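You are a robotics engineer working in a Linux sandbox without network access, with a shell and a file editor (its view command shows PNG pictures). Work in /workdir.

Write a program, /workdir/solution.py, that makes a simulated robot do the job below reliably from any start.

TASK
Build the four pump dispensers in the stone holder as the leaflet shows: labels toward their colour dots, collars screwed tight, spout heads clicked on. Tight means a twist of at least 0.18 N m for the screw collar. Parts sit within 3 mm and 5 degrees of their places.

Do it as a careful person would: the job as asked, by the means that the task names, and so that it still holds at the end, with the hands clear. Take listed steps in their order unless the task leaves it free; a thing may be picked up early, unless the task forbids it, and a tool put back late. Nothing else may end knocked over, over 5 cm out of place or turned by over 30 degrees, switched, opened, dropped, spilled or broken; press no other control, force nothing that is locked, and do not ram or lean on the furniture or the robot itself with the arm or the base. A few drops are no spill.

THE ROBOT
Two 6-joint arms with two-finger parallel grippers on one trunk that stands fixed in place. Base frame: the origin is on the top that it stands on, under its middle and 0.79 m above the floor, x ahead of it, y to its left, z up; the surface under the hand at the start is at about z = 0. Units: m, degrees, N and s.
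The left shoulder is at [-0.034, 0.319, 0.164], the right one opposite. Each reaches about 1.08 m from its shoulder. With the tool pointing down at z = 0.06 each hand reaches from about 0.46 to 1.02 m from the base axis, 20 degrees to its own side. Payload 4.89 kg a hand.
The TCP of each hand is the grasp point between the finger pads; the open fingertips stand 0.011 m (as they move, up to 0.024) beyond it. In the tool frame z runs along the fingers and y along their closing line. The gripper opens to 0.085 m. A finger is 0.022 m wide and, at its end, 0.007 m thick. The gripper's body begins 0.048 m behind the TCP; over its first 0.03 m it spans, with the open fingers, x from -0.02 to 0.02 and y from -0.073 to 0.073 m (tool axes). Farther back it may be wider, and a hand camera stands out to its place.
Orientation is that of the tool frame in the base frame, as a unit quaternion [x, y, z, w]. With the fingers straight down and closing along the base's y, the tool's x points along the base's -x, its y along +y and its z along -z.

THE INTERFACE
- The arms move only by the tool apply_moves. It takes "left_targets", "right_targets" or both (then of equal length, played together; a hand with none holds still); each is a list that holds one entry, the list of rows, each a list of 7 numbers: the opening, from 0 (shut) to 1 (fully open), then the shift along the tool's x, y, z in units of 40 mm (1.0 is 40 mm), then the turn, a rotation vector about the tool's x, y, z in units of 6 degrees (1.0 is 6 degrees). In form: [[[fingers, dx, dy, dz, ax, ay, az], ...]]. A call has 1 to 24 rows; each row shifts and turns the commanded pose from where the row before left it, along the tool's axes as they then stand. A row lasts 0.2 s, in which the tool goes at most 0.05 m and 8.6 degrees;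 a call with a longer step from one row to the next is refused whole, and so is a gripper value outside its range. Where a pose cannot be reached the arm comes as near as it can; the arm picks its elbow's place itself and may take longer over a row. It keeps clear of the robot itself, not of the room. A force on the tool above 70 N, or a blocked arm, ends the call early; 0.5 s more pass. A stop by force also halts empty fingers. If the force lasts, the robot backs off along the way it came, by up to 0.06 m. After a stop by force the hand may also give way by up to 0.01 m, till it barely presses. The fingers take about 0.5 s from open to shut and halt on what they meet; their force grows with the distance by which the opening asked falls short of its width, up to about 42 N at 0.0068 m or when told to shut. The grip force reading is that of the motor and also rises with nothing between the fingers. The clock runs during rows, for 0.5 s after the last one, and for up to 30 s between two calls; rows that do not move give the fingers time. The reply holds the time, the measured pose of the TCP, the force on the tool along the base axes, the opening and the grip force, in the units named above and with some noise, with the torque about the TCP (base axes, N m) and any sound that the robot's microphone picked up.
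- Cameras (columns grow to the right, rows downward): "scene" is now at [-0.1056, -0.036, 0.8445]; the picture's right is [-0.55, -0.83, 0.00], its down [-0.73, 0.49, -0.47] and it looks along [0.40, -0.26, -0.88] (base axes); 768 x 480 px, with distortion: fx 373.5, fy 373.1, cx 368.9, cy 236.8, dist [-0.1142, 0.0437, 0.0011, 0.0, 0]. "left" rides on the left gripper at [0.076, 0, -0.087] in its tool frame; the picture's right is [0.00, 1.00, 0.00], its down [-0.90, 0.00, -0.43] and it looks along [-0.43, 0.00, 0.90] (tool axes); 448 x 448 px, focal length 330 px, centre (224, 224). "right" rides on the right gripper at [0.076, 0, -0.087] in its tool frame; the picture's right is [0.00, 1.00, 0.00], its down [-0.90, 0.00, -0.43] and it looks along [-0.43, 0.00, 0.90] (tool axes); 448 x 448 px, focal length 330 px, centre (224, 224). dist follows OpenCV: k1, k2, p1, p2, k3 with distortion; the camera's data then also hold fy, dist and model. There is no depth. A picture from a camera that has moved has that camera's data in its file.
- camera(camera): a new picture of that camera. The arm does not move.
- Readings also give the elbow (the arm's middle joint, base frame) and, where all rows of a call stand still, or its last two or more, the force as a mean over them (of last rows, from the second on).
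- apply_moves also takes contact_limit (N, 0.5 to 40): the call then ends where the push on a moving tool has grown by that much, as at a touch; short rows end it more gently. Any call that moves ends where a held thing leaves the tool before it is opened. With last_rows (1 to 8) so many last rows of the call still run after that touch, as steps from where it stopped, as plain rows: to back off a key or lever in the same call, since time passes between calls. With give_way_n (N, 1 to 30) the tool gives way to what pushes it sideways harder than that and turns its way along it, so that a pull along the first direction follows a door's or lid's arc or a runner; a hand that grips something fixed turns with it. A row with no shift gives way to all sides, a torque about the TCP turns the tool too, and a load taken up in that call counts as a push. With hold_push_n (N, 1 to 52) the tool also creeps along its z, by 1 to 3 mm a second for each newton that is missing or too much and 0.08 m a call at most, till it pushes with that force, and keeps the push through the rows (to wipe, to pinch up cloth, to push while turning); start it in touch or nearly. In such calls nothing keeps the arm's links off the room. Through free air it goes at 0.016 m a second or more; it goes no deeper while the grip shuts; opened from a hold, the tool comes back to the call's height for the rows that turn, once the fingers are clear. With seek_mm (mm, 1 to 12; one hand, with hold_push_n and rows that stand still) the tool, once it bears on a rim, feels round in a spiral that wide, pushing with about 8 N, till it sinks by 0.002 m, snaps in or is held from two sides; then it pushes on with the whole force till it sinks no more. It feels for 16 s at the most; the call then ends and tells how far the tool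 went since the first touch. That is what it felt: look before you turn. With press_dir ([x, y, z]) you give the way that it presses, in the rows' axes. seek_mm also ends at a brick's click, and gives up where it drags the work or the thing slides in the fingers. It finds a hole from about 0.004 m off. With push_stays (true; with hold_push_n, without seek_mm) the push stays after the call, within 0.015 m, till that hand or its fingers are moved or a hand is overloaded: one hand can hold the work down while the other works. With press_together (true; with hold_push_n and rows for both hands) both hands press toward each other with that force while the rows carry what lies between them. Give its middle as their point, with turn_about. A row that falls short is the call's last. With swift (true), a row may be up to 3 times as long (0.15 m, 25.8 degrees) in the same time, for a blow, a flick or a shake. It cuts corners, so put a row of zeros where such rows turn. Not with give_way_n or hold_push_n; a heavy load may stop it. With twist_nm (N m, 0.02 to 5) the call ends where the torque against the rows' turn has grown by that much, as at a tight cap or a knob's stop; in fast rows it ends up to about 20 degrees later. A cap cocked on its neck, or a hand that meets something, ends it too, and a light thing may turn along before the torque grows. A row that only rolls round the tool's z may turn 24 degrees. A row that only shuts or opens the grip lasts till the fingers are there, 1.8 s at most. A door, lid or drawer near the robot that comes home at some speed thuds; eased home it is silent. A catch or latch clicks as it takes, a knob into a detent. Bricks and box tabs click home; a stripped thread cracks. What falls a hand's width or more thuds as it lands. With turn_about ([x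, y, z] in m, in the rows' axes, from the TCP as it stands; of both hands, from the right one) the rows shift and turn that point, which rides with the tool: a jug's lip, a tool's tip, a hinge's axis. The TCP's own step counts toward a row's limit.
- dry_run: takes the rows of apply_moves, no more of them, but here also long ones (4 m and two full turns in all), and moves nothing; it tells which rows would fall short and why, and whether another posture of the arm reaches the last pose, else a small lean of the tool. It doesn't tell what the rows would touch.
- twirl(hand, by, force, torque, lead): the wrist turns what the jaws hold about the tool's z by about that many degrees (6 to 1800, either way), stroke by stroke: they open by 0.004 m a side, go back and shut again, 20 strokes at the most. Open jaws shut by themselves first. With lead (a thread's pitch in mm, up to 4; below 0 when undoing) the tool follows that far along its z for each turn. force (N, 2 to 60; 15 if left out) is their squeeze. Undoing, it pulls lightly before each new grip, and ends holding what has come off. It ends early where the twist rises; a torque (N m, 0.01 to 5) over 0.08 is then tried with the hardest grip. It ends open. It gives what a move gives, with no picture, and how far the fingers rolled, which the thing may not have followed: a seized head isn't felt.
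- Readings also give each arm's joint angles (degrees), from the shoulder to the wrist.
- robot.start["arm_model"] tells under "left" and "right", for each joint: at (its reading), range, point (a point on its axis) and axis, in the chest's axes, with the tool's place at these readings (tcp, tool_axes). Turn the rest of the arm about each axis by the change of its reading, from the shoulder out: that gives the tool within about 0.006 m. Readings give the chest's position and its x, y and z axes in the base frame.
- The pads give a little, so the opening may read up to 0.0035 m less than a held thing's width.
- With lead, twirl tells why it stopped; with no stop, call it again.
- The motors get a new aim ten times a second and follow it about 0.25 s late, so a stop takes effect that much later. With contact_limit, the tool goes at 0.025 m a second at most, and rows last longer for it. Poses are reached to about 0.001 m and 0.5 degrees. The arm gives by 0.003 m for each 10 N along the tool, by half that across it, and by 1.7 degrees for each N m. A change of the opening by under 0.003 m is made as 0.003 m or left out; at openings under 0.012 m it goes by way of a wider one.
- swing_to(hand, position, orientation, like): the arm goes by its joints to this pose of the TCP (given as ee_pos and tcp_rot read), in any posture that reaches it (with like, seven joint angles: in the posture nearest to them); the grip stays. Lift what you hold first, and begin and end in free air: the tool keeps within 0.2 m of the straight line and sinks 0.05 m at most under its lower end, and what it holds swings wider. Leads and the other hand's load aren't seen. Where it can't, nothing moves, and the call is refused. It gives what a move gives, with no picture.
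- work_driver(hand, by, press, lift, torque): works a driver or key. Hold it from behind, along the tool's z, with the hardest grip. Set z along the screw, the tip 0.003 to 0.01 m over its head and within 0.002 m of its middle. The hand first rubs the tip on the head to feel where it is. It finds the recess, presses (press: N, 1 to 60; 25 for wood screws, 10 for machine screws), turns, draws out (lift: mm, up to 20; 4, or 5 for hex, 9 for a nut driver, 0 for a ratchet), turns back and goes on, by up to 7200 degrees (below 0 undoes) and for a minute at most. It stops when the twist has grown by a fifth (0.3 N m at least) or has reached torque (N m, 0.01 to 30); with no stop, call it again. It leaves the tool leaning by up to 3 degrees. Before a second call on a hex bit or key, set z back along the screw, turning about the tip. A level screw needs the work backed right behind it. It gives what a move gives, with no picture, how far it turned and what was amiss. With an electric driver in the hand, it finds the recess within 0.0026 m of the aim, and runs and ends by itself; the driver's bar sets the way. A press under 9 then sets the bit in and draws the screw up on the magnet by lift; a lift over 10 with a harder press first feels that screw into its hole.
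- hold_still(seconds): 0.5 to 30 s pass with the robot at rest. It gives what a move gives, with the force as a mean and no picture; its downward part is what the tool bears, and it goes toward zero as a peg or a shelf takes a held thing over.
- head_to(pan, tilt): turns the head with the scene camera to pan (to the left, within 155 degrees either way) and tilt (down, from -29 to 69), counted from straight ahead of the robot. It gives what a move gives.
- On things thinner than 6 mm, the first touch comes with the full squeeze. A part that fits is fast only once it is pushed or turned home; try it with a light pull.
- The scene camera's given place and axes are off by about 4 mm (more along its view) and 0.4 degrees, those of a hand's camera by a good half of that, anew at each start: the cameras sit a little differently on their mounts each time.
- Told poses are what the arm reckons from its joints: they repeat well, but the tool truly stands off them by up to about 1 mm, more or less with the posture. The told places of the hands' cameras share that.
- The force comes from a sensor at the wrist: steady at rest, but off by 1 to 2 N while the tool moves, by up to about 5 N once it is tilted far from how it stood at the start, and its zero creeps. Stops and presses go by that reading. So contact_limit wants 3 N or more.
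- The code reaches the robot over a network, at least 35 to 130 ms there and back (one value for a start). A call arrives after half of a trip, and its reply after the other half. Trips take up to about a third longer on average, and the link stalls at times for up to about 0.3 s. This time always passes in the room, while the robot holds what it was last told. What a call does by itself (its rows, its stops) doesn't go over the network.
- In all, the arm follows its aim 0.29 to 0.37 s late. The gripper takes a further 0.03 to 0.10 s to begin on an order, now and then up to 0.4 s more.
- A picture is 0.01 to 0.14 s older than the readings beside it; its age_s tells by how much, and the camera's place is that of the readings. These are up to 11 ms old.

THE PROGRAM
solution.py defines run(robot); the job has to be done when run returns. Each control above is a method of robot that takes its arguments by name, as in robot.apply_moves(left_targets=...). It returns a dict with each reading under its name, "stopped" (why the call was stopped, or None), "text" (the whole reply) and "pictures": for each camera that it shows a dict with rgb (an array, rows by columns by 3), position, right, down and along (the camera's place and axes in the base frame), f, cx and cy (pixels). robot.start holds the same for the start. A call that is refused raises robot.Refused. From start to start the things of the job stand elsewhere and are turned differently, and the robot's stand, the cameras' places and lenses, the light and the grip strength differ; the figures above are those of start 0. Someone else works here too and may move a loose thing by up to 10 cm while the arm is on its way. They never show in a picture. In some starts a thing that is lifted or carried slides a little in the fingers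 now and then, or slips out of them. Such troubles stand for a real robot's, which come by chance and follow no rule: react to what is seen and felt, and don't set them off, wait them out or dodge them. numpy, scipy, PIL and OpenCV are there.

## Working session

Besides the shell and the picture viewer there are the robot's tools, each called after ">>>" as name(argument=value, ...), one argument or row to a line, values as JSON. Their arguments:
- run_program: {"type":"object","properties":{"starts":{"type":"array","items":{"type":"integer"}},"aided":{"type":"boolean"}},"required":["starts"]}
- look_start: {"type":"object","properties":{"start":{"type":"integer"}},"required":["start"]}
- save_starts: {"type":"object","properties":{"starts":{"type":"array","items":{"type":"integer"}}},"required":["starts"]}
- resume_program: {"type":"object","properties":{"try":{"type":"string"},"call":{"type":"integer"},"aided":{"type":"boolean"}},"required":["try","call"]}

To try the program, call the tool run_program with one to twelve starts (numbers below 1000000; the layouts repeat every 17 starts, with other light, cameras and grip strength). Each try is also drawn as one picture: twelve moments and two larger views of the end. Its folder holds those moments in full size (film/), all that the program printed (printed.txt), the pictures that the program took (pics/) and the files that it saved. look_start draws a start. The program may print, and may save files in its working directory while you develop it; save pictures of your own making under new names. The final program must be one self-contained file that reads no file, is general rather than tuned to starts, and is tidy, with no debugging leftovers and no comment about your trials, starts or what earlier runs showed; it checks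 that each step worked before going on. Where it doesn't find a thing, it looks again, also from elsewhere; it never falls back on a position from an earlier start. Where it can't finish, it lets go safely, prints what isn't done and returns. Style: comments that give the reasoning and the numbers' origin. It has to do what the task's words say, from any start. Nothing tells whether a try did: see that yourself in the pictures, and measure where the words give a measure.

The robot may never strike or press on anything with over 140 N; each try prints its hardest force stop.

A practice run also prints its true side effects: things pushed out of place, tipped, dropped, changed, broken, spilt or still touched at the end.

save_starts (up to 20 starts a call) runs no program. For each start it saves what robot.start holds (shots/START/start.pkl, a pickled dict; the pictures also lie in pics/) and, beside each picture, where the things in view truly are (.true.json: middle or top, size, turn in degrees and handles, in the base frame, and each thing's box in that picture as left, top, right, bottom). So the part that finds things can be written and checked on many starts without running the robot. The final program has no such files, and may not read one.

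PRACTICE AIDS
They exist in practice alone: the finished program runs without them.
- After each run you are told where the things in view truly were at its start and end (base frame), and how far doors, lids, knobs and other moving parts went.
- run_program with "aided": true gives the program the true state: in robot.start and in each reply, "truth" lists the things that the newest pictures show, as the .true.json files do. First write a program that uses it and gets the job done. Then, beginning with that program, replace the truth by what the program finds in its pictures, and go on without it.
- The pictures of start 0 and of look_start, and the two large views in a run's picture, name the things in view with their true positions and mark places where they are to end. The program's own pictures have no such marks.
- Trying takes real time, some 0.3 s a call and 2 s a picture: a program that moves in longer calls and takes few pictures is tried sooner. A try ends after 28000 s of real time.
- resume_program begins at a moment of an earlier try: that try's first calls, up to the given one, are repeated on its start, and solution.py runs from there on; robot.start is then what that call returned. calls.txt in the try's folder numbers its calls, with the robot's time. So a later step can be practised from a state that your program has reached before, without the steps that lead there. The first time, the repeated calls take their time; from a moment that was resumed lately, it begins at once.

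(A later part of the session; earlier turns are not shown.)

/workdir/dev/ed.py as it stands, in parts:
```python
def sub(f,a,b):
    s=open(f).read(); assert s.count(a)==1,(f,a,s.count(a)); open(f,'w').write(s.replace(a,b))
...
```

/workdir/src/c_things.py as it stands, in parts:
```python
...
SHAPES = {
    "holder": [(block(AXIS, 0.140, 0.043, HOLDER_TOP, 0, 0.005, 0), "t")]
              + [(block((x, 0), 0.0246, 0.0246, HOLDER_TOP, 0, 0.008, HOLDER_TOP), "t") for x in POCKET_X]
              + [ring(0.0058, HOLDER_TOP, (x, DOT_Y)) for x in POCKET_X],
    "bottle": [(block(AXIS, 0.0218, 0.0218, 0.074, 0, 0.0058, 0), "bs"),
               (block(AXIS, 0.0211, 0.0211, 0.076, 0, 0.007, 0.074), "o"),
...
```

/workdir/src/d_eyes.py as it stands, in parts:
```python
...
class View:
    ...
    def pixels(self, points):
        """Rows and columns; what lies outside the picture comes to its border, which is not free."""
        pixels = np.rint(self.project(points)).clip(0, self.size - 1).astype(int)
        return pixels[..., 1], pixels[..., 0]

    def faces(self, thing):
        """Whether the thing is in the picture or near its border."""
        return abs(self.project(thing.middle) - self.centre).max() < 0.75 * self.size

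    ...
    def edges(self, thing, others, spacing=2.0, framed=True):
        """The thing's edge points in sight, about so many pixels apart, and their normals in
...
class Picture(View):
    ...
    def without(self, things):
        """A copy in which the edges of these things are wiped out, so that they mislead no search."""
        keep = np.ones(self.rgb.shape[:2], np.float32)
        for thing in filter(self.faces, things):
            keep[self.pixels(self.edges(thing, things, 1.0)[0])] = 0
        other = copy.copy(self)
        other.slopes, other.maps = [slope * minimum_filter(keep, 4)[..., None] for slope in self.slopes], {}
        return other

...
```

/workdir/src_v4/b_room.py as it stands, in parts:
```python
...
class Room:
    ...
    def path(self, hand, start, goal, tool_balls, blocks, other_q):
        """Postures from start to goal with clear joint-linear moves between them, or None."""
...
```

```bash
cd /workdir; cat src/f_steps.py
```

```text
# ---------------------------------------------------------------------------------------------
# The work itself.
# ---------------------------------------------------------------------------------------------
# For each part: how far over its place it first meets what it goes onto (m), the push (N) at which
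# it has arrived, and how far over its place it may then be. A collar stops on the thread 8.5 mm
# up, or at 14 mm on the pump's flange, from where it drops when let go. A head stops 8.5 mm up
# before it clicks; at 12.5 mm it has missed the stem.
FITTING = {"bottle": (0.022, 8, 0.004), "pump": (0.070, 5, 0.003), "collar": (0.044, 4, 0.0155), "head": (0.0125, 4, 0.0105)}
UNSCREWED = 0.0085
PITCH = 3      # of the thread, mm
TWIST = 0.3    # N m: well over the 0.18 asked, as the wrist reads it to about 0.05
TRIES = 12     # for the four parts of one kind


class Job(Scout):
    def __init__(self, robot):
        super().__init__(robot)
        self.tight = [False] * len(POCKET_X)
        self.origin = None   # where the part in hand was taken from
        self.lost = None     # where a part went missing

    # ----- taking and setting down -----
    def pick(self, plan):
        arm, thing = self.use(plan.hand), plan.thing
        side = plan.heading - thing.direction
        self.travel(arm, hover(arm.hand, thing, *holding(plan.load, thing)), Arm.FULL)
        pictures = []
        for gap in (0.018, 0.004):   # from the fingertips down to its top
            pictures.append(self.cameras[arm.hand].take())
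            seen = measure(thing, pictures, self.things(thing))
            if seen:
                thing.p, thing.axes = seen.p, seen.axes
            elif len(pictures) > 1:   # from higher up, something may have hidden it
                self.loose.remove(thing)
                raise Missing(thing, f"a {thing.kind} is not where it was")
            p, axes = grip_pose(thing, thing.direction + side, plan.lean)
            pinch = p[2] + pinch_depth(thing.kind) * axes[2, 2]
            depth = thing.heights.max() - (pinch - pad_reach(axes, -UP))
            arm.approach(p + (depth + gap) * UP, axes, GRIP[thing.kind][1])
        if arm.feel(p, axes, 5):   # a finger is on a tray's rim: a higher grip will do if the pads get 4.5 mm
            arm.line(arm.p + 0.0015 * UP, axes)
            if thing.heights.max() - (pinch + arm.p[2] - p[2] + 0.006 / axes[2, 2]) < 0.0045:
                thing.barred += (thing.direction + side,)
                raise Trouble(f"the fingers met something beside a {thing.kind}")
        self.loose.remove(thing)
        self.origin = thing
        self.close_on(arm, thing)
        arm.line(arm.p + hover_rise(thing) * UP, axes, step=0.02)

    def close_on(self, arm, thing):
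        width, opening, _ = GRIP[thing.kind]
        if abs(arm.grip(0) - width) > 0.003:
            arm.grip(opening)
            raise Missing(thing, f"the fingers did not close on a {thing.kind}")
        arm.load = thing.seen_from(arm.p, arm.axes)
        arm.load.p[1] = 0   # the fingers centre it
        arm.load.shape, arm.load.barred = SHAPES[thing.kind], ()
        arm.load = in_hand(arm.load, self.cameras[arm.hand].take(), False) or arm.load

    def let_go(self, arm, gap=0.010):
        """Opens the fingers by that much, and gives the part as it stays behind."""
        thing, arm.load = arm.load.carried_by(arm.p, arm.axes), None
        arm.grip(GRIP[thing.kind][0] + gap)
        return thing

    def touch_down(self, arm, goal):
        """Lowers the load till it stands; it may hang lower in the fingers than it was taken."""
        p, axes = holding(arm.load, goal)
        arm.line(np.append(p[:2], arm.p[2]), axes)
        if not arm.feel(np.append(p[:2], arm.p[2] - arm.load.carried_by(arm.p, axes).floor - 0.012), axes, 4):
            raise Trouble(f"a {goal.kind} finds nothing to stand on")

    def set_down(self, arm, goal, turning=False):
        self.travel(arm, hover(arm.hand, goal, *holding(arm.load, goal)))
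        self.touch_down(arm, goal)
        # A head that is held along its spout can only be laid on its top; the rest needs a new grip.
        while turning and not (goal := arm.load.carried_by(arm.p, arm.axes)).upright and (
                goal.lying or goal.kind != "head" or abs(arm.load.axes[1, 1]) < 0.7):
            self.quarter_turn(arm)
        thing = self.let_go(arm)
        thing.pocket = None
        self.loose.append(thing)
        arm.line(arm.p + hover_rise(thing) * UP)

    def quarter_turn(self, arm):
        """Tips a fallen part over onto its next face. While the hand swings back for it, the part
        lies on the bench between the loosened fingers, so that it can't roll off."""
        thing, heading = self.let_go(arm, 0.004), heading_of(arm.axes)
        ahead = turn("z", heading)[:, 0]
        if not thing.lying:   # upside down: a head goes onto its back, with the spout in the air
            face = thing.axes[:, 1] if thing.kind == "head" else ahead
        else:
            face = thing.axes[:, 2] * (1 if thing.kind == "head" and abs(thing.axes[2, 1]) < 0.7 else -1)
        way = 1 if face @ ahead > 0 else -1
        first, second = (pointing(heading, lean) for lean in TURNING_LEANS[::way])
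        tipped = thing.turned(second @ first.T)
        tipped.p[2] += thing.floor - tipped.floor
        # The pads stay 3 mm inside the face that is down now and the one that will be.
        pinch = thing.middle
        for direction, pose in ((-UP, thing), (way * ahead, tipped)):
            pinch = pinch - direction * max(0.003 + pad_reach(first, direction) - (pose.middle[2] - pose.floor), 0)
        arm.line(pinch - pinch_depth(thing.kind) * first[:, 2], first)
        self.close_on(arm, thing)
        arm.line(arm.p + (0.025 + HEIGHT[thing.kind] / 3) * UP, first)
        self.touch_down(arm, tipped)

    # ----- fitting -----
    def peek(self, arm, p, axes, seat, rank):
        """A picture from near this pose, with the load moved out of the line of sight to the seat;
        with rank, from the next best place."""
        camera, back = self.cameras[arm.hand], np.cross(axes[:, 1], UP)
        points = p + np.outer([0.035, 0.05, 0.02, 0, -0.03, -0.05], back)
        q = inverse(arm.hand, points, axes)
        free = self.room.leeway(arm.hand, q, tool_balls(arm.width, arm.load), self.blocks(), self.arms[OTHER[arm.hand]].q) > 0
        free[3] = True   # the plan has seen to that one
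        views = [camera.view(point, axes) for point in points]
        shown = [len(view.edges(seat, self.things(seat) + view.hand)[0]) + 1 for view in views]
        order = np.argsort(-(shown * np.linspace(1, 0.7, len(points)) * free))
        self.travel(arm, q[order[rank % free.sum()]])
        return camera.take()

    def remeasure(self, thing, picture):
        """Notes where the picture shows the holder or a fitted part; tells whether it does."""
        seen = measure(thing, [picture], self.things(thing))
        if seen:
            thing.p, thing.axes = seen.p, seen.axes
        return seen is not None

    def line_up(self, arm, goal, rank):
        """Measures the load and its seat in one picture, so that the arm's and the camera's errors
        cancel. Gives the goal as it truly lies."""
        parts = self.built[goal.pocket]
        seat = parts.get("pump") or parts.get("bottle") or self.holder
        p, axes = holding(arm.load, goal)
        picture = self.peek(arm, p + hover_rise(goal) * UP, axes, seat, rank)
        arm.load = in_hand(arm.load, picture, True) or arm.load
        picture.hand[1] = arm.load.carried_by(picture.hand[0].p, picture.hand[0].axes)
        if not self.remeasure(seat, picture):
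            raise Trouble(f"the place for a {goal.kind} is not to be seen")
        home = self.home(goal.kind, goal.pocket)
        if parts:
            home.p[:2] = seat.p[:2]
        return home.moved(home.p, goal.axes if goal.kind in ROUND else home.axes)

    def place(self, arm, goal, rank):
        entry, force, most = FITTING[goal.kind]
        goal = self.line_up(arm, goal, rank)
        p, axes = holding(arm.load, goal)
        arm.line(p + hover_rise(goal) * UP, axes)
        arm.approach(p + (entry + 0.005) * UP, axes)
        if goal.kind == "head":   # its spout has to point right before it clicks: a last look
            arm.load = in_hand(arm.load, self.cameras[arm.hand].take(), True) or arm.load
            p, axes = holding(arm.load, goal)
            arm.approach(p + (entry + 0.003) * UP, axes)
        touched = arm.feel(p - 0.007 * UP, axes, force)
        caught = lambda: most < arm.p[2] - p[2] < entry + 0.003 and goal.kind != "pump"   # a tube would bend
        if caught():   # on a chamfer, which has shifted the hand: push on from where it is now
            touched = arm.feel(np.append(arm.p[:2], p[2] - 0.009), axes, 2 * force)
        if caught():   # on a rim
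            arm.seek(10)
        if not touched or arm.p[2] - p[2] > most:
            raise Trouble(f"a {goal.kind} does not go in")
        if goal.kind == "head":
            self.click_on(arm, goal)
        self.let_go(arm)
        goal.p[2] += UNSCREWED * (goal.kind == "collar")
        self.built[goal.pocket][goal.kind] = goal
        arm.line(p + hover_rise(goal) * UP, axes)
        if not self.sight(goal):
            del self.built[goal.pocket][goal.kind]
            raise Missing(goal, f"a {goal.kind} did not stay in its place")

    def click_on(self, arm, goal):
        """Pushes a head down its stem till it snaps. The arm gives by 3 mm for each 10 N."""
        for force in (17, 25, 30):
            if "snap" not in arm.reply["text"]:
                p, axes = holding(arm.load, goal)
                arm.feel(np.append(arm.p[:2], p[2] - 0.0005 * force), axes, force)
            if "snap" in arm.reply["text"]:
                return
            arm.load = in_hand(arm.load, self.cameras[arm.hand].take(), True) or arm.load   # the pads may slide instead
            if arm.load.carried_by(arm.p, arm.axes).p[2] < goal.p[2] + 0.002:
                return
        raise Trouble("a head does not click on")

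    def sight(self, part):
        """Whether a fitted part is to be seen in its place, from where the hand is or from the sides."""
        pictures = (self.look_at(part.middle + 0.03 * UP, 0.22, self.holder.yaw + side, 20) for side in (90, -90))
        return self.remeasure(part, self.cameras[self.hand].take()) or any(p and self.remeasure(part, p) for p in pictures)

    def screwing_plan(self, collar):
        """The hand and heading that leave the wrist free to roll by 90 degrees either way."""
        headings, plans = np.arange(0.0, 360, 10), []
        p, axes = grip_pose(collar, headings, 0 * headings)
        for hand, arm in self.arms.items():
            costs, q = self.column_costs(hand, collar, p, axes, GRIP["collar"][1]), hover(hand, collar, p, axes)
            for i in np.flatnonzero(np.isfinite(costs)):
                free = next((n for n in range(9) if not np.isfinite(costs[i - n - 1] + costs[(i + n + 1) % len(costs)])), 9)
                stroke = min(10 * free, JOINT_MAX[5] - abs(q[i, 5]))
                cost = 2 * (90 - stroke) + 0.05 * abs(q[i] - arm.q).sum() + 20 * (hand != self.hand)
                plans.append(Plan(cost, hand, collar, headings[i], 0.0, collar))
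        return self.best(plans)

    def tighten(self, pocket):
        collar = self.built[pocket]["collar"]
        plan = self.screwing_plan(collar)
        if plan is None:
            raise Trouble("no hand gets at a collar to screw it")
        arm, home, pump = self.use(plan.hand), self.home("collar", pocket), self.built[pocket]["pump"]
        self.travel(arm, hover(arm.hand, collar, *holding(plan.load, collar)), GRIP["collar"][1])
        if not self.remeasure(pump, self.cameras[arm.hand].take()):
            self.check_holder()
            raise Trouble("a bottle is not to be seen where it was")
        collar.p[:2] = pump.p[:2]
        p, axes = grip_pose(collar, plan.heading, 0.0)
        arm.approach(p, axes)
        # The fingers follow the thread down: three turns, and one to spare so that the twist ends it.
        lowest, resists = p[2] - (collar.p[2] - home.p[2]) - PITCH / 1000, False
        for _ in range(3):   # a twirl gives up after about a minute
            if not resists and arm.p[2] > lowest + 0.0003:
                arm.twirl(by=360 * 1000 * (arm.p[2] - lowest) / PITCH, force=15, torque=TWIST, lead=PITCH)
                resists = "rose to the torque" in arm.reply["text"]
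        collar.p[2] = self.gauge(arm, collar, axes)
        self.tight[pocket] = resists and collar.p[2] < home.p[2] + 0.0025
        if resists and not self.tight[pocket]:   # cocked on its thread: off with it, for a new start
            arm.grip(GRIP["collar"][1])
            arm.approach(*grip_pose(collar, plan.heading, 0.0))
            arm.twirl(by=-360 * 1000 * max(home.p[2] + UNSCREWED - collar.p[2], 0.001) / PITCH, force=30, lead=-PITCH)
            arm.grip(GRIP["collar"][1])
            collar.p[2] = home.p[2] + UNSCREWED
        arm.line(np.append(arm.p[:2], p[2] + hover_rise(collar)))
        if not self.tight[pocket]:
            raise Trouble("a collar is not screwed home yet")

    def gauge(self, arm, collar, axes):
        """The height of a collar's foot, from a touch on its top to both sides of the pump's boss."""
        opening = 0.021
        p = collar.p + (HEIGHT["collar"] + fingertip(opening)) * UP
        arm.line(p + 0.008 * UP, axes)
        arm.grip(opening)
        if not arm.feel(p - (UNSCREWED + 0.006) * UP, axes, 4):
            raise Trouble("a collar is not to be felt on its bottle")
        height = collar.p[2] + arm.p[2] - p[2]
        arm.line(arm.p + 0.005 * UP, axes)
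        return height

    def straighten(self, head):
        """Turns a head that is clicked on till its spout points to the front."""
        plan = self.choose([(head, [self.home("head", head.pocket)])])
        if plan is None:
            raise Trouble("no hand gets at a head to turn it")
        arm = self.use(plan.hand)
        self.travel(arm, hover(arm.hand, head, *holding(plan.load, head)), GRIP["head"][1])
        self.remeasure(head, self.cameras[arm.hand].take())
        if head not in self.skewed():
            return
        p, axes = holding(plan.load, head)
        off = wrap(head.yaw - self.holder.yaw)
        arm.approach(p, axes)
        arm.grip(0)
        # The bottle turns along through its 3 degrees of play; going that far beyond and back centres it again.
        for swing in turn("z", [-off - 3 * np.sign(off), -off]):
            arm.line(head.p + swing @ (p - head.p), swing @ axes)
        arm.grip(GRIP["head"][1])
        head.axes = self.holder.axes
        arm.line(arm.p + hover_rise(head) * UP)
        self.sight(head)

    # ----- the order of things -----
    def open_pockets(self, kind):
        """The pockets that are ready for this kind of part. Those near the right arm's base come
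        last, as what stands there is in the way of its shoulder."""
        ready = [k for k, parts in enumerate(self.built)
                 if len(parts) == STEPS.index(kind) and (kind != "head" or self.tight[k])]
        return sorted(ready, key=lambda k: -np.linalg.norm((self.home(kind, k).p - SHOULDER)[:2]))

    def direct_plan(self, parts):
        """A plan that takes one of these parts, all of a kind, straight home; or None."""
        parts = [part for part in parts if not needs_turning(part)]
        if not parts:
            return None
        kind, pockets = parts[0].kind, self.open_pockets(parts[0].kind)
        choices = [(parts, k) for k in pockets]
        if kind == "bottle":   # each to the dot of its colour
            unlike = np.linalg.norm(self.dots[pockets, None] - [part.colour for part in parts], axis=-1)
            choices = [([parts[i]], pockets[k]) for k, i in zip(*linear_sum_assignment(unlike))]
        plans = (self.choose([(part, self.goals(kind, k)) for part in parts]) for parts, k in choices)
        return next(filter(None, plans), None)

    def spot_plan(self, thing):
        """A plan that takes a part to a free spot: to be stood up there, or to be taken on from
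        there by either hand. An upright pump can't stand anywhere."""
        if thing.kind == "pump" and thing.upright:
            return None
        goals = self.goals(thing.kind, (self.open_pockets(thing.kind) or [1])[0])
        for spot in self.free_spots()[:8]:
            there = thing.turned(shift=spot - np.append(thing.middle[:2], thing.floor))
            there.barred = ()
            poses = [there.turned(turn("z", yaw)) for yaw in range(0, 360, 15)]
            if not needs_turning(thing):
                self.loose.remove(thing)
                onward = lambda pose: self.choose([(pose, goals)])
                poses = poses * bool(onward(there)) if thing.upright else list(filter(onward, poses[::3]))
                self.loose.append(thing)
            plan = poses and self.choose([(thing, poses)])
            if plan:
                return plan
        return None

    def cut_off(self, goal):
        """The parts for later steps that no hand could fetch once this goal stands: the right
        arm's shoulder housing sweeps 0.2 m around its base, lower than a bottle's top."""
        if np.linalg.norm((goal.p - SHOULDER)[:2]) > 0.23:
            return []
        self.built[goal.pocket][goal.kind] = goal
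        parts = [t for t in self.loose if t.kind in STEPS[STEPS.index(goal.kind) + 1:] and not self.choose([(t, [t])])]
        del self.built[goal.pocket][goal.kind]
        return parts

    def next_plan(self, kind):
        parts = [t for t in self.loose if t.kind == kind]
        plan = self.direct_plan(parts)
        if plan:
            early = (self.spot_plan(part) or self.direct_plan([part]) for part in self.cut_off(plan.goal))
            return next(filter(None, early), plan)
        return next(filter(None, map(self.spot_plan, parts)), None)

    def fit_one(self, kind):
        """Brings one part home, or at least nearer to it."""
        if self.lacking(kind) and not any(t.kind == kind for t in self.loose):
            self.collect(kind, self.sweep(True), True)
        for bottle in [t for t in self.loose if t.upright and not t.faced]:
            self.face(bottle)
        plan = self.next_plan(kind)
        if plan is None:
            raise Trouble(f"no {kind} is to be had")
        self.pick(plan)
        arm = self.arms[plan.hand]
        if plan.goal.pocket is None:
            return self.set_down(arm, plan.goal, needs_turning(plan.thing))
        for rank in range(4):
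            try:
                return self.place(arm, plan.goal, rank)
            except Trouble as trouble:
                if arm.load is None or rank == 3:
                    raise
                print(f"Once more: {trouble}.")
                self.withdraw(arm)

    def withdraw(self, arm):
        """Straight up, out of whatever the hand is among."""
        rises = np.arange(0, 0.2, 0.01)
        leeway = self.room.leeway(arm.hand, inverse(arm.hand, arm.p + np.outer(rises, UP), arm.axes),
                                  tool_balls(arm.width, arm.load), self.blocks(), self.arms[OTHER[arm.hand]].q)
        arm.line(arm.p + rises[np.minimum(leeway, 0).argmax()] * UP, step=0.02)

    def tidy_up(self):
        """After trouble: gets the hand clear and empty, and looks for what has gone missing."""
        arm = self.arms[self.hand]
        if arm.opening == 0 and not arm.load:
            arm.grip(min(arm.width + 0.010, Arm.FULL))
        self.withdraw(arm)
        if arm.load:
            self.set_down(arm, self.origin)
            self.check_holder()
        lost, self.lost = self.lost, None
        if lost and self.lacking(lost.kind):
            self.find(lost.kind, lost.middle)

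    def keep_at(self, step, todo):
        """Runs the step on what is still to do, till nothing is or the tries are used up."""
        tidy = True
        for _ in range(TRIES):
            if not todo():
                break
            try:
                if not tidy:
                    self.tidy_up()
                    tidy = True
                step()
            except (Trouble, self.robot.Refused) as trouble:
                print(f"Trouble: {trouble}.")
                self.lost, tidy = getattr(trouble, "thing", self.lost), False
        if not tidy:
            self.tidy_up()

    def untight(self):
        return [k for k, parts in enumerate(self.built) if "collar" in parts and not self.tight[k]]

    def skewed(self):
        """The heads that point over 3 degrees off; 5 are allowed, and the pictures tell it to about 1."""
        return [parts["head"] for parts in self.built if "head" in parts and abs(wrap(parts["head"].yaw - self.holder.yaw)) > 3]

    def build(self):
        self.park("left")
        self.unfold(self.arms["right"])
        self.survey()
        for kind in STEPS:
            self.keep_at(lambda: self.fit_one(kind), lambda: self.open_pockets(kind))
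            self.keep_at(lambda: self.tighten(self.untight()[0]), self.untight)
        self.keep_at(lambda: self.straighten(self.skewed()[0]), self.skewed)

    def finish(self):
        """Lets go of anything still held, parks the hands and says what is not done."""
        for arm in self.arms.values():
            try:
                if arm.load:
                    arm.feel(np.append(arm.p[:2], 0), arm.axes, 4)
                    self.let_go(arm)
                self.withdraw(arm)
                self.park(arm.hand)
            except (Trouble, self.robot.Refused) as trouble:
                print(f"The {arm.hand} arm stays where it is: {trouble}.")
        undone = [f"no {kind} in place {k + 1}" for k, parts in enumerate(self.built) for kind in STEPS if kind not in parts]
        undone += [f"the collar in place {k + 1} is not tight" for k in self.untight()]
        undone += [f"the head in place {head.pocket + 1} is askew" for head in self.skewed()]
        print(f"Not done: {'; '.join(undone)}." if undone else "All four dispensers are built.")


def run(robot):
    job = Job(robot)
    try:
        job.build()
    except (Trouble, robot.Refused) as trouble:
        print(f"Giving up: {trouble}.")
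    job.finish()
```

```bash
cd /workdir; cat dev/trace.py dev/x_fast.py dev/x_drop.py dev/ed.py; echo ------; cat tmp/t_find.py; echo -----; cat dev/v.py dev/logm.py dev/notable.sh dev/drops.sh; ls runs
```

```text
# ===== development trace: not part of the final program =====
import pickle as _pickle, time as _time, inspect as _inspect
np.set_printoptions(precision=1, suppress=True, linewidth=220)
_LOG, _NAMES = [], {'stone holder': 'holder', 'square bottle': 'bottle', 'dip tube pump': 'pump', 'screw collar': 'collar', 'spout head': 'head'}
_S = {'job': None, 'truth': [], 't0': _time.time(), 'c0': _time.process_time()}
class _Robot:
    def __init__(s, robot): s.r = robot; s.start = robot.start; s.Refused = robot.Refused; s.calls = 0; s.time = 0
    def __getattr__(s, name):
        def call(**k):
            s.calls += 1
            d = getattr(s.r, name)(**k)
            s.time = d.get('time', s.time)
            if name == 'camera': _S['truth'] = d.get('truth', [])
            else:
                extra = [l[:110] for l in d['text'].split('\n') if l and not l.startswith(('left_', 'right_', 'chest', 'head pan', 'time')) and 'joints allow' not in l and 'stops so far' not in l and 'changed by as much' not in l]
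                if d.get('stopped') and 'changed by as much' not in str(d['stopped']): extra.append(str(d['stopped'])[:150])
                if extra: print('      #%d t%.0f %s %s' % (s.calls, s.time, name, extra))
            return d
        return call
def _tag(): return '#%d t%.0f' % (_S['job'].robot.calls, _S['job'].robot.time)
def _desc(t): return 'None' if t is None else '%s %s y%.0f%s' % (t.kind, t.p * 1e3, t.direction, '' if t.axes[2, 2] > 0.9995 else ' tilt%.0f' % np.degrees(np.arccos(np.clip(t.axes[2, 2], -1, 1))))
def _err(t):
    if t is None: return ''
    c = t.at(0, -0.010 * (t.kind == 'head'), HEIGHT[t.kind] / 2)
    T = [x for x in _S['truth'] if _NAMES.get(x['name']) == t.kind and np.linalg.norm(np.array(x['centre']) - c) < 0.03]
    if not T: return ' (no truth)' if _S['truth'] else ''
    x = min(T, key=lambda x: np.linalg.norm(np.array(x['centre']) - c))
    return ' ERR %s%s%s' % ((c - x['centre']) * 1e3, '' if t.kind in ROUND else ' %.0f' % wrap(t.yaw - x['yaw']), ' truetilt %d' % x['tilt'] if x['tilt'] else '')
def _state(t): return t and dict(kind=t.kind, p=t.p.copy(), axes=t.axes.copy(), pocket=t.pocket, shape=t.shape)
def _wrap(owner, name, after=None, before=None):
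    f = owner[name] if isinstance(owner, dict) else getattr(owner, name)
    def g(*a, **k):
        if before: before(*a, **k)
        t = _time.process_time(); r = f(*a, **k); _S['dt'] = _time.process_time() - t
        if after: after(r, *a, **k)
        return r
    if isinstance(owner, dict): owner[name] = g
    else: setattr(owner, name, g)
def _took(pic, cam):
    pic.n = len(_LOG); arm = cam.arm
    _LOG.append(dict(cam.data, truth=_S['truth'], hand=arm.hand, tcp=arm.p.copy(), axes=arm.axes.copy(), width=arm.width, q=arm.q.copy(), mount=(cam.place, cam.axes),
                     load=_state(arm.load), things=[_state(t) for t in _S['job'].things()], call=_S['job'].robot.calls, tag=_inspect.stack()[2].function))
_wrap(Camera, 'take', _took)
_G = globals()
_wrap(_G, 'measure', lambda r, t, P, O: print('    measure pic%s %s%s' % ([p.n for p in P], _desc(t) + ' -> NONE' if r is None else '%s moved %s %.0f sc %.2f' % (t.kind, (r.p - t.p) * 1e3, wrap(r.direction - t.direction), P[-1].share_of(r, O)[0]), _err(r or t))))
_wrap(_G, 'in_hand', lambda r, t, P, c: print('    in_hand pic%d %s%s' % (P.n, 'NONE' if r is None else 'moved %s turn %s sc %.2f' % (P.hand[0].axes @ (r.p - t.p) * 1e3, Rotation.from_matrix(r.axes @ t.axes.T).as_rotvec(degrees=True), r.score), _err((r or t).carried_by(P.hand[0].p, P.hand[0].axes)))))
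_wrap(_G, 'search', lambda r, poses, P, *a: print('  search %s pic%s %.0fs' % (poses[0].kind, [p.n for p in P], _S['dt']), ''.join('\n      %s sc %.2f' % (_desc(t), t.score) for t in r)))
_wrap(_G, 'read_bottle', lambda r, b, P, O: print('    read', _desc(b), b.faced, None if b.colour is None else (b.colour * 100).astype(int)))
_wrap(_G, 'read_dots', lambda r, h, P, O: print('    dots', _desc(h), _err(h), None if r is None else (r * 100).astype(int).tolist()))
_wrap(Job, 'pick', before=lambda j, p: print('PICK', _tag(), p.hand, _desc(p.thing), 'heading %.0f lean %.0f cost %.0f ->' % (p.heading, p.lean, p.cost), p.goal.pocket, _desc(p.goal), 'cpu %.0f real %.0f' % (_time.process_time() - _S['c0'], _time.time() - _S['t0'])))
_wrap(Job, 'straighten', before=lambda j, h: print('STRAIGHTEN', _tag(), _desc(h)))
_wrap(Arm, 'seek', lambda r, a, f: print('    seek', _tag(), a.p * 1e3))
_wrap(Job, 'tighten', before=lambda j, k: print('TIGHTEN', _tag(), k))
_wrap(Job, 'screwing_plan', lambda p, j, c: print('    screw', p and (p.hand, p.heading, round(p.cost))))
_wrap(Job, 'gauge', lambda r, j, a, c, ax: print('    gauge rise %.1f' % ((r - j.home('collar', c.pocket).p[2]) * 1e3)))
_wrap(Job, 'free_spots', lambda r, j: print('    spots', [(s[:2] * 1e3).astype(int).tolist() for s in r]))
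_wrap(Job, 'tidy_up', before=lambda j: print('  TIDY', _tag(), j.arms[j.hand].p * 1e3))
_wrap(Job, 'quarter_turn', before=lambda j, a: print('  QUARTER', _tag()))
_wrap(Arm, 'feel', lambda r, a, p, axes, force, o=None: print('    feel %s %s off %s f %s w %.1f' % (_tag(), r, (a.p - p) * 1e3, a.force, a.width * 1e3)))
_run = run
def run(robot):
    init = Job.__init__
    def hook(j, r): _S['job'] = j; init(j, r); print('cameras', {h: (round(c.score, 2), (c.place - CAMERA_PLACE) * 1e3) for h, c in j.cameras.items()})
    Job.__init__ = hook
    try: _run(_Robot(robot))
    finally:
        _pickle.dump(_LOG, open('log.pkl', 'wb')); print('END', _tag(), 'cpu %.0f real %.0f' % (_time.process_time() - _S['c0'], _time.time() - _S['t0']))

def _no_tighten(self, pocket):
    self.tight[pocket] = True
Job.tighten = _no_tighten

_D = {'rows': None, 'rng': None, 'n': 0}
_DROP_P = {'bottle': 0.3, 'pump': 0.3, 'collar': 0.3, 'head': 0.3}
def _arm_drop(j, plan):
    if _D['rng'] is None: _D['rng'] = np.random.default_rng(int(abs(j.robot.start['pictures']['scene']['position'][0]) * 1e6))
    _D['rows'] = int(_D['rng'].integers(3, 28)) if _D['rng'].random() < _DROP_P[plan.thing.kind] else None
_wrap(Job, 'pick', before=_arm_drop)
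_move0 = Arm.move
def _move(arm, rows):
    if arm.load and _D['rows'] is not None:
        if _D['rows'] < len(rows):
            r = [list(x) for x in rows[:_D['rows'] + 1]]; r[-1][0] = (GRIP[arm.load.kind][0] + 0.012) / Arm.FULL + 0.12 * (arm.load.kind == 'pump'); _D['rows'] = None
            arm.play(r); print('DROP', _tag(), _desc(arm.load.carried_by(arm.p, arm.axes))); arm.grip(0); arm.stopped()
        _D['rows'] -= len(rows)
    _move0(arm, rows)
Arm.move = _move
def _show_truth(r, j, kind, place):
    print('    TRUE', [(np.rint(np.array(x['centre']) * 1e3).astype(int).tolist(), x['tilt']) for x in _S['truth'] if _NAMES.get(x['name']) == kind])
_wrap(Job, 'find', _show_truth)
def sub(f,a,b):
    s=open(f).read(); assert s.count(a)==1,(f,a,s.count(a)); open(f,'w').write(s.replace(a,b))
def between(f,a,b,new):
    s=open(f).read(); i=s.index(a); j=s.index(b,i); open(f,'w').write(s[:i]+new+s[j:])
A,B,C,D,E,F=['/workdir/src/'+n+'.py' for n in ('a_geometry','b_room','c_things','d_eyes','e_job','f_steps')]
T='/workdir/dev/trace.py'
------
import sys; sys.path.insert(0,'/workdir/dev')
from v import *
def desc(t): return '%s tilt%.0f sc%.2f'%(np.rint(t.middle*1e3).astype(int).tolist(),np.degrees(np.arccos(np.clip(t.axes[2,2],-1,1))),t.score)
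def perches(kind,others,place,step):
    pts=lattice(np.append(place[:2]-0.15,0.015),np.append(place[:2]+0.15,0.14),step)
    d=distances(pts,[b for t in others for b in t.blocks()])
    return pts[d<{'bottle':0.04,'pump':0.03}.get(kind,0.017)]
def go(r,i,kind,perched,drop=[]):
    L=load(r); d=L[i]; P=mkpic(d); T=[t for t in things(d) if t.upright and not any(np.linalg.norm(t.p[:2]*1e3-x)<10 for x in drop)]
    tr=[(np.rint(np.array(x['centre'])*1e3).astype(int).tolist(),x['tilt']) for x in d['truth'] if NAMES.get(x['name'])==kind and not any(t.kind==kind and np.linalg.norm(t.middle-x['centre'])<0.013 for t in T)]
    t0=time.time(); Q=P.without(T); step=0.005 if kind=='bottle' else 0.003
    place=P.p-P.axes[:,2]*P.p[2]/P.axes[2,2]
    if perched: step=0.006 if kind=='bottle' else 0.004; F=search(any_poses(kind),[Q],T,perches(kind,T,place,step),step,3)
    else: F=search(rest_poses(kind,True),[Q],T,lattice([-0.1,-0.85],[0.53,0.55],step),step,3)
    print(r,i,kind,'%.0fs'%(time.time()-t0),'TRUE',tr,'\n     ',[desc(t) for t in F],flush=True)
    return overlay(P,[(t,c) for t,c in zip(F,((0,255,0),(0,0,255),(255,0,0)))],out=448)
cases={'a':[('025_start2',40,'bottle',0),('025_start2',65,'bottle',0),('025_start2',70,'bottle',0),('025_start2',95,'collar',0),('025_start2',120,'collar',0,[(298,-281),(427,-241)]),('025_start2',170,'head',0),('025_start4',118,'head',0),('025_start4',141,'head',0),('025_start4',190,'head',0),('025_start6',30,'pump',0),('025_start6',75,'head',0),('025_start8',51,'collar',0)],
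'b':[('025_start4',57,'bottle',1),('025_start4',82,'collar',1),('025_start4',87,'collar',1),('025_start8',60,'collar',1),('025_start2',100,'collar',1),('025_start2',170,'head',1),('025_start6',30,'pump',1)]}
sheet([go(*c) for c in cases[sys.argv[1]]],'tmp/m%s.png'%sys.argv[1],4)
-----
import sys,pickle,glob,time; sys.path.insert(0,'/workdir/dev')
from logm import sheet
for f in sorted(glob.glob('/workdir/src/[a-f]_*.py')): exec(compile(open(f).read(),f,'exec'))
np.set_printoptions(precision=2,suppress=True,linewidth=200)
NAMES = {'stone holder':'holder','square bottle':'bottle','dip tube pump':'pump','screw collar':'collar','spout head':'head'}
def truth(d):
    out=[]
    for t in d['truth']:
        if t['name'] in NAMES and t['tilt']<8:
            k=NAMES[t['name']]; th=Thing(k,np.array(t['centre'])-HEIGHT[k]/2*UP,t['yaw'])
            if k=='head': th.p=th.at(0,0.010,0)
            out.append(th)
    return out
def thing_of(s):
    t=Thing(s['kind'],s['p'],axes=s['axes']); t.pocket=s['pocket']; t.shape=s['shape'] if s['kind']=='rack' else SHAPES[s['kind']][-len(s['shape']):]; return t
def things(d): return [thing_of(s) for s in d['things']]
def mkpic(d,mount=None):
    place,cax=mount or d.get('mount') or (CAMERA_PLACE,CAMERA_AXES)
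    A=np.array([d['right'],d['down'],d['along']]).T@CAMERA_AXES.T
    A=Rotation.from_matrix(A).as_matrix()
    h=Thing('hand',d['tcp'],axes=A); h.shape=hand_shape(d['width']); H=[h]
    if isinstance(d.get('load'),dict): H.append(thing_of(d['load']).carried_by(h.p,A))
    pic=Picture(d,d['tcp']+A@place,A@cax,H); pic.tool=(d['tcp'],A); return pic
def overlay(pic,items,centre=None,w=120,out=480,gain=None,others=[]):
    if centre is None: c=np.array([224,224]); w=448
    else: c=pic.project(centre)
    s=out/w; M=np.array([[-s,0,out/2+s*c[0]],[0,-s,out/2+s*c[1]]])
    im=cv2.warpAffine(pic.rgb,M,(out,out),flags=cv2.INTER_CUBIC)[...,::-1]
    im=np.clip(im*(gain or min(3,220/max(np.percentile(im,97),1))),0,255).astype(np.uint8).copy()
    for th,col in items:
        P,N=pic.edges(th,[t for t in pic.hand if t.kind!=th.kind]+others,2.0)
        for q in pic.project(P)@M[:,:2].T+M[:,2]: cv2.circle(im,tuple(np.round(q*8).astype(int)),8,col,-1,cv2.LINE_AA,3)
    return im
def load(r): return pickle.load(open('/workdir/runs/%s/log.pkl'%r,'rb'))
import sys,pickle,cv2,numpy as np
def sheet(ims,out,cols,scale=1):
    ims=[cv2.resize(i,None,fx=scale,fy=scale,interpolation=cv2.INTER_CUBIC if scale>=1 else cv2.INTER_AREA) for i in ims]
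    while len(ims)%cols: ims.append(np.zeros_like(ims[0]))
    cv2.imwrite(out,np.vstack([np.hstack(ims[i:i+cols]) for i in range(0,len(ims),cols)]))
def show(p,label='',gain=None):
    im=p['rgb'][::-1,::-1,::-1].astype(float)
    g=gain or min(3,200/np.percentile(im,97))
    im=np.clip(im*g,0,255).astype(np.uint8).copy(); cv2.putText(im,label,(5,18),0,0.55,(0,255,255),1); return im
if __name__=='__main__':
    L=pickle.load(open(sys.argv[1]+'/log.pkl','rb'))
    sheet([show(L[int(i)],i+' '+L[int(i)]['tag']) for i in sys.argv[4:]],'tmp/m.png',int(sys.argv[2]),float(sys.argv[3]))
#!/bin/bash
# notable.sh run : only lines that are out of the ordinary
grep -v "changed by as much\|^    feel.*False\|^    read\|heard: snap\|strokes: [0-9]'\]$\|rose to the torque\|^    screw\|gauge rise -\?0\." /workdir/runs/$1/printed.txt | cut -c1-${2:-160} \
| grep -v "measure.*moved \[ *-\?[0-2]\.[0-9]* *-\?[0-2]\.[0-9]* *-\?[0-3]\.[0-9]* *\].*sc \(0.[6789]\|1.0\).*\(ERR \[ *-\?[01]\.. *-\?[01]\.. *-\?[01]\.. *\]\( -\?[0-2]\)\?\( truetilt 1\)\?\|no truth)\|[0-9]\)$" \
| grep -v "in_hand.*moved \[ *-\?[01]\.[0-9]* *-\?[01]\.[0-9]* *-\?0\.[0-9]* *\] turn \[ *-\?[01]\.[0-9]* *-\?[01]\.[0-9]* *-\?[012]\.[0-9]* *\] sc 0.[6789].\( ERR \[ *-\?[01]\.. *-\?[01]\.. *-\?[01]\.. *\]\( -\?[0-2]\)\?\( truetilt 1\)\?\| (no truth)\)\?$" \
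| grep -v "^    feel.*True off \[ *-\?[01]\.. *-\?[01]\.. *\([5678]\|15\|16\)\.. *\]"
#!/bin/bash
# drops.sh run : the story of the troubles only
sed -n '/^PICK/,$p' /workdir/runs/$1/printed.txt | grep -v "spots\|^    feel\|^    read\|^    in_hand.*moved\|^    measure.*moved\|snap\|TIDY\|heard: thud'\]$\|slipped out\|^    screw\|gauge" | sed 's/ cpu [0-9]* real [0-9]*//; s/heading/h/; s/   */  /g' | cut -c1-${2:-150} | uniq -c | sed 's/^ *1 //'
002_start1
004_start12
005_start12
006_start12
007_start12
008_start12
009_start12
010_start12
011_start12
012_start12
013_start14
014_start14
015_start12
016_start0
017_start0
018_start13
018_start3
019_start14
019_start7
020_start0
020_start3
021_start0
021_start13
022_start13
023_start3
024_start14
024_start16
024_start2
024_start5
024_start7
024_start9
025_start2
025_start4
025_start6
025_start8
```

```bash
cd /workdir; export OMP_NUM_THREADS=1 OPENBLAS_NUM_THREADS=1; python3 - <<'E'
import sys; sys.path.insert(0,'/workdir/dev')
from ed import *
sub(D,"""        for thing in filter(self.faces, things):
            keep[self.pixels(self.edges(thing, things, 1.0)[0])] = 0""","""        for thing in (t for t in things if t.kind in SHAPES and self.faces(t)):
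            keep[self.pixels(self.edges(thing, things, 1.0)[0])] = 0""")
E
(python3 tmp/t_find.py a > tmp/a.txt 2>&1 &) ; python3 tmp/t_find.py b > tmp/b.txt 2>&1; sleep 20; cat tmp/a.txt tmp/b.txt
```

```text
025_start2 40 bottle 10s TRUE [([404, -119, 22], 90)] 
      ['[404, -115, 27] tilt95 sc0.55', '[405, -300, 25] tilt93 sc0.54']
025_start2 65 bottle 11s TRUE [([405, -70, 30], 79)] 
      ['[405, -70, 24] tilt93 sc0.60']
025_start2 70 bottle 8s TRUE [([416, -91, 28], 83)] 
      ['[416, -91, 25] tilt99 sc0.72']
025_start2 95 collar 5s TRUE [([261, -326, 9], 180)] 
      ['[262, -324, 14] tilt179 sc0.85', '[427, -87, 19] tilt107 sc0.59', '[528, -529, 18] tilt92 sc0.53']
025_start2 120 collar 6s TRUE [([484, -427, 15], 90), ([309, -218, 108], 0), ([261, -326, 9], 180)] 
      ['[262, -326, 13] tilt179 sc0.81', '[484, -426, 17] tilt92 sc0.53']
025_start2 170 head 17s TRUE [([313, -283, 8], 90)] 
      ['[327, -284, 13] tilt87 sc0.55', '[306, -274, 13] tilt85 sc0.50']
025_start4 118 head 14s TRUE [([325, -6, 18], 174)] 
      ['[323, -16, 15] tilt174 sc0.82']
025_start4 141 head 12s TRUE [([230, 156, 12], 82), ([325, -6, 18], 174)] 
      ['[324, -16, 14] tilt175 sc0.76', '[240, 162, 13] tilt87 sc0.51']
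025_start4 190 head 12s TRUE [([230, 156, 12], 82), ([476, -419, 8], 90), ([325, -6, 18], 174)] 
      ['[482, -427, 11] tilt94 sc0.77', '[421, -187, 13] tilt88 sc0.70']
025_start6 30 pump 16s TRUE [([405, -339, 9], 82)] 
      ['[405, -338, 8] tilt82 sc0.76', '[526, -701, 17] tilt106 sc0.48', '[516, -689, 20] tilt112 sc0.50']
025_start6 75 head 14s TRUE [([233, 214, 10], 180)] 
      ['[-14, 7, 13] tilt83 sc0.48', '[10, -19, 12] tilt13 sc0.61']
025_start8 51 collar 7s TRUE [([378, 5, 9], 180)] 
      ['[376, 6, 12] tilt179 sc0.79', '[256, -261, 19] tilt88 sc0.50']
025_start4 57 bottle 81s TRUE [([297, -254, 64], 26)] 
      ['[298, -254, 62] tilt29 sc0.59', '[302, -245, 105] tilt66 sc0.46']
025_start4 82 collar 19s TRUE [([225, -654, 9], 0), ([370, -432, 127], 27)] 
      []
025_start4 87 collar 17s TRUE [([225, -654, 9], 0), ([339, -367, 108], 0), ([370, -432, 127], 27)] 
      []
025_start8 60 collar 18s TRUE [([378, 5, 9], 180), ([387, -151, 41], 0)] 
      ['[386, -149, 45] tilt1 sc0.81', '[381, -148, 65] tilt22 sc0.53', '[375, -141, 81] tilt30 sc0.54']
025_start2 100 collar 21s TRUE [([308, -218, 108], 0), ([261, -326, 9], 180)] 
      ['[364, -181, 95] tilt84 sc0.55', '[372, -176, 76] tilt87 sc0.51', '[382, -175, 55] tilt90 sc0.65']
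025_start2 170 head 33s TRUE [([313, -283, 8], 90)] 
      ['[213, -236, 47] tilt109 sc0.51', '[308, -273, 24] tilt90 sc0.50', '[314, -271, 38] tilt92 sc0.54']
025_start6 30 pump 67s TRUE [([405, -339, 9], 82)] 
      []
```

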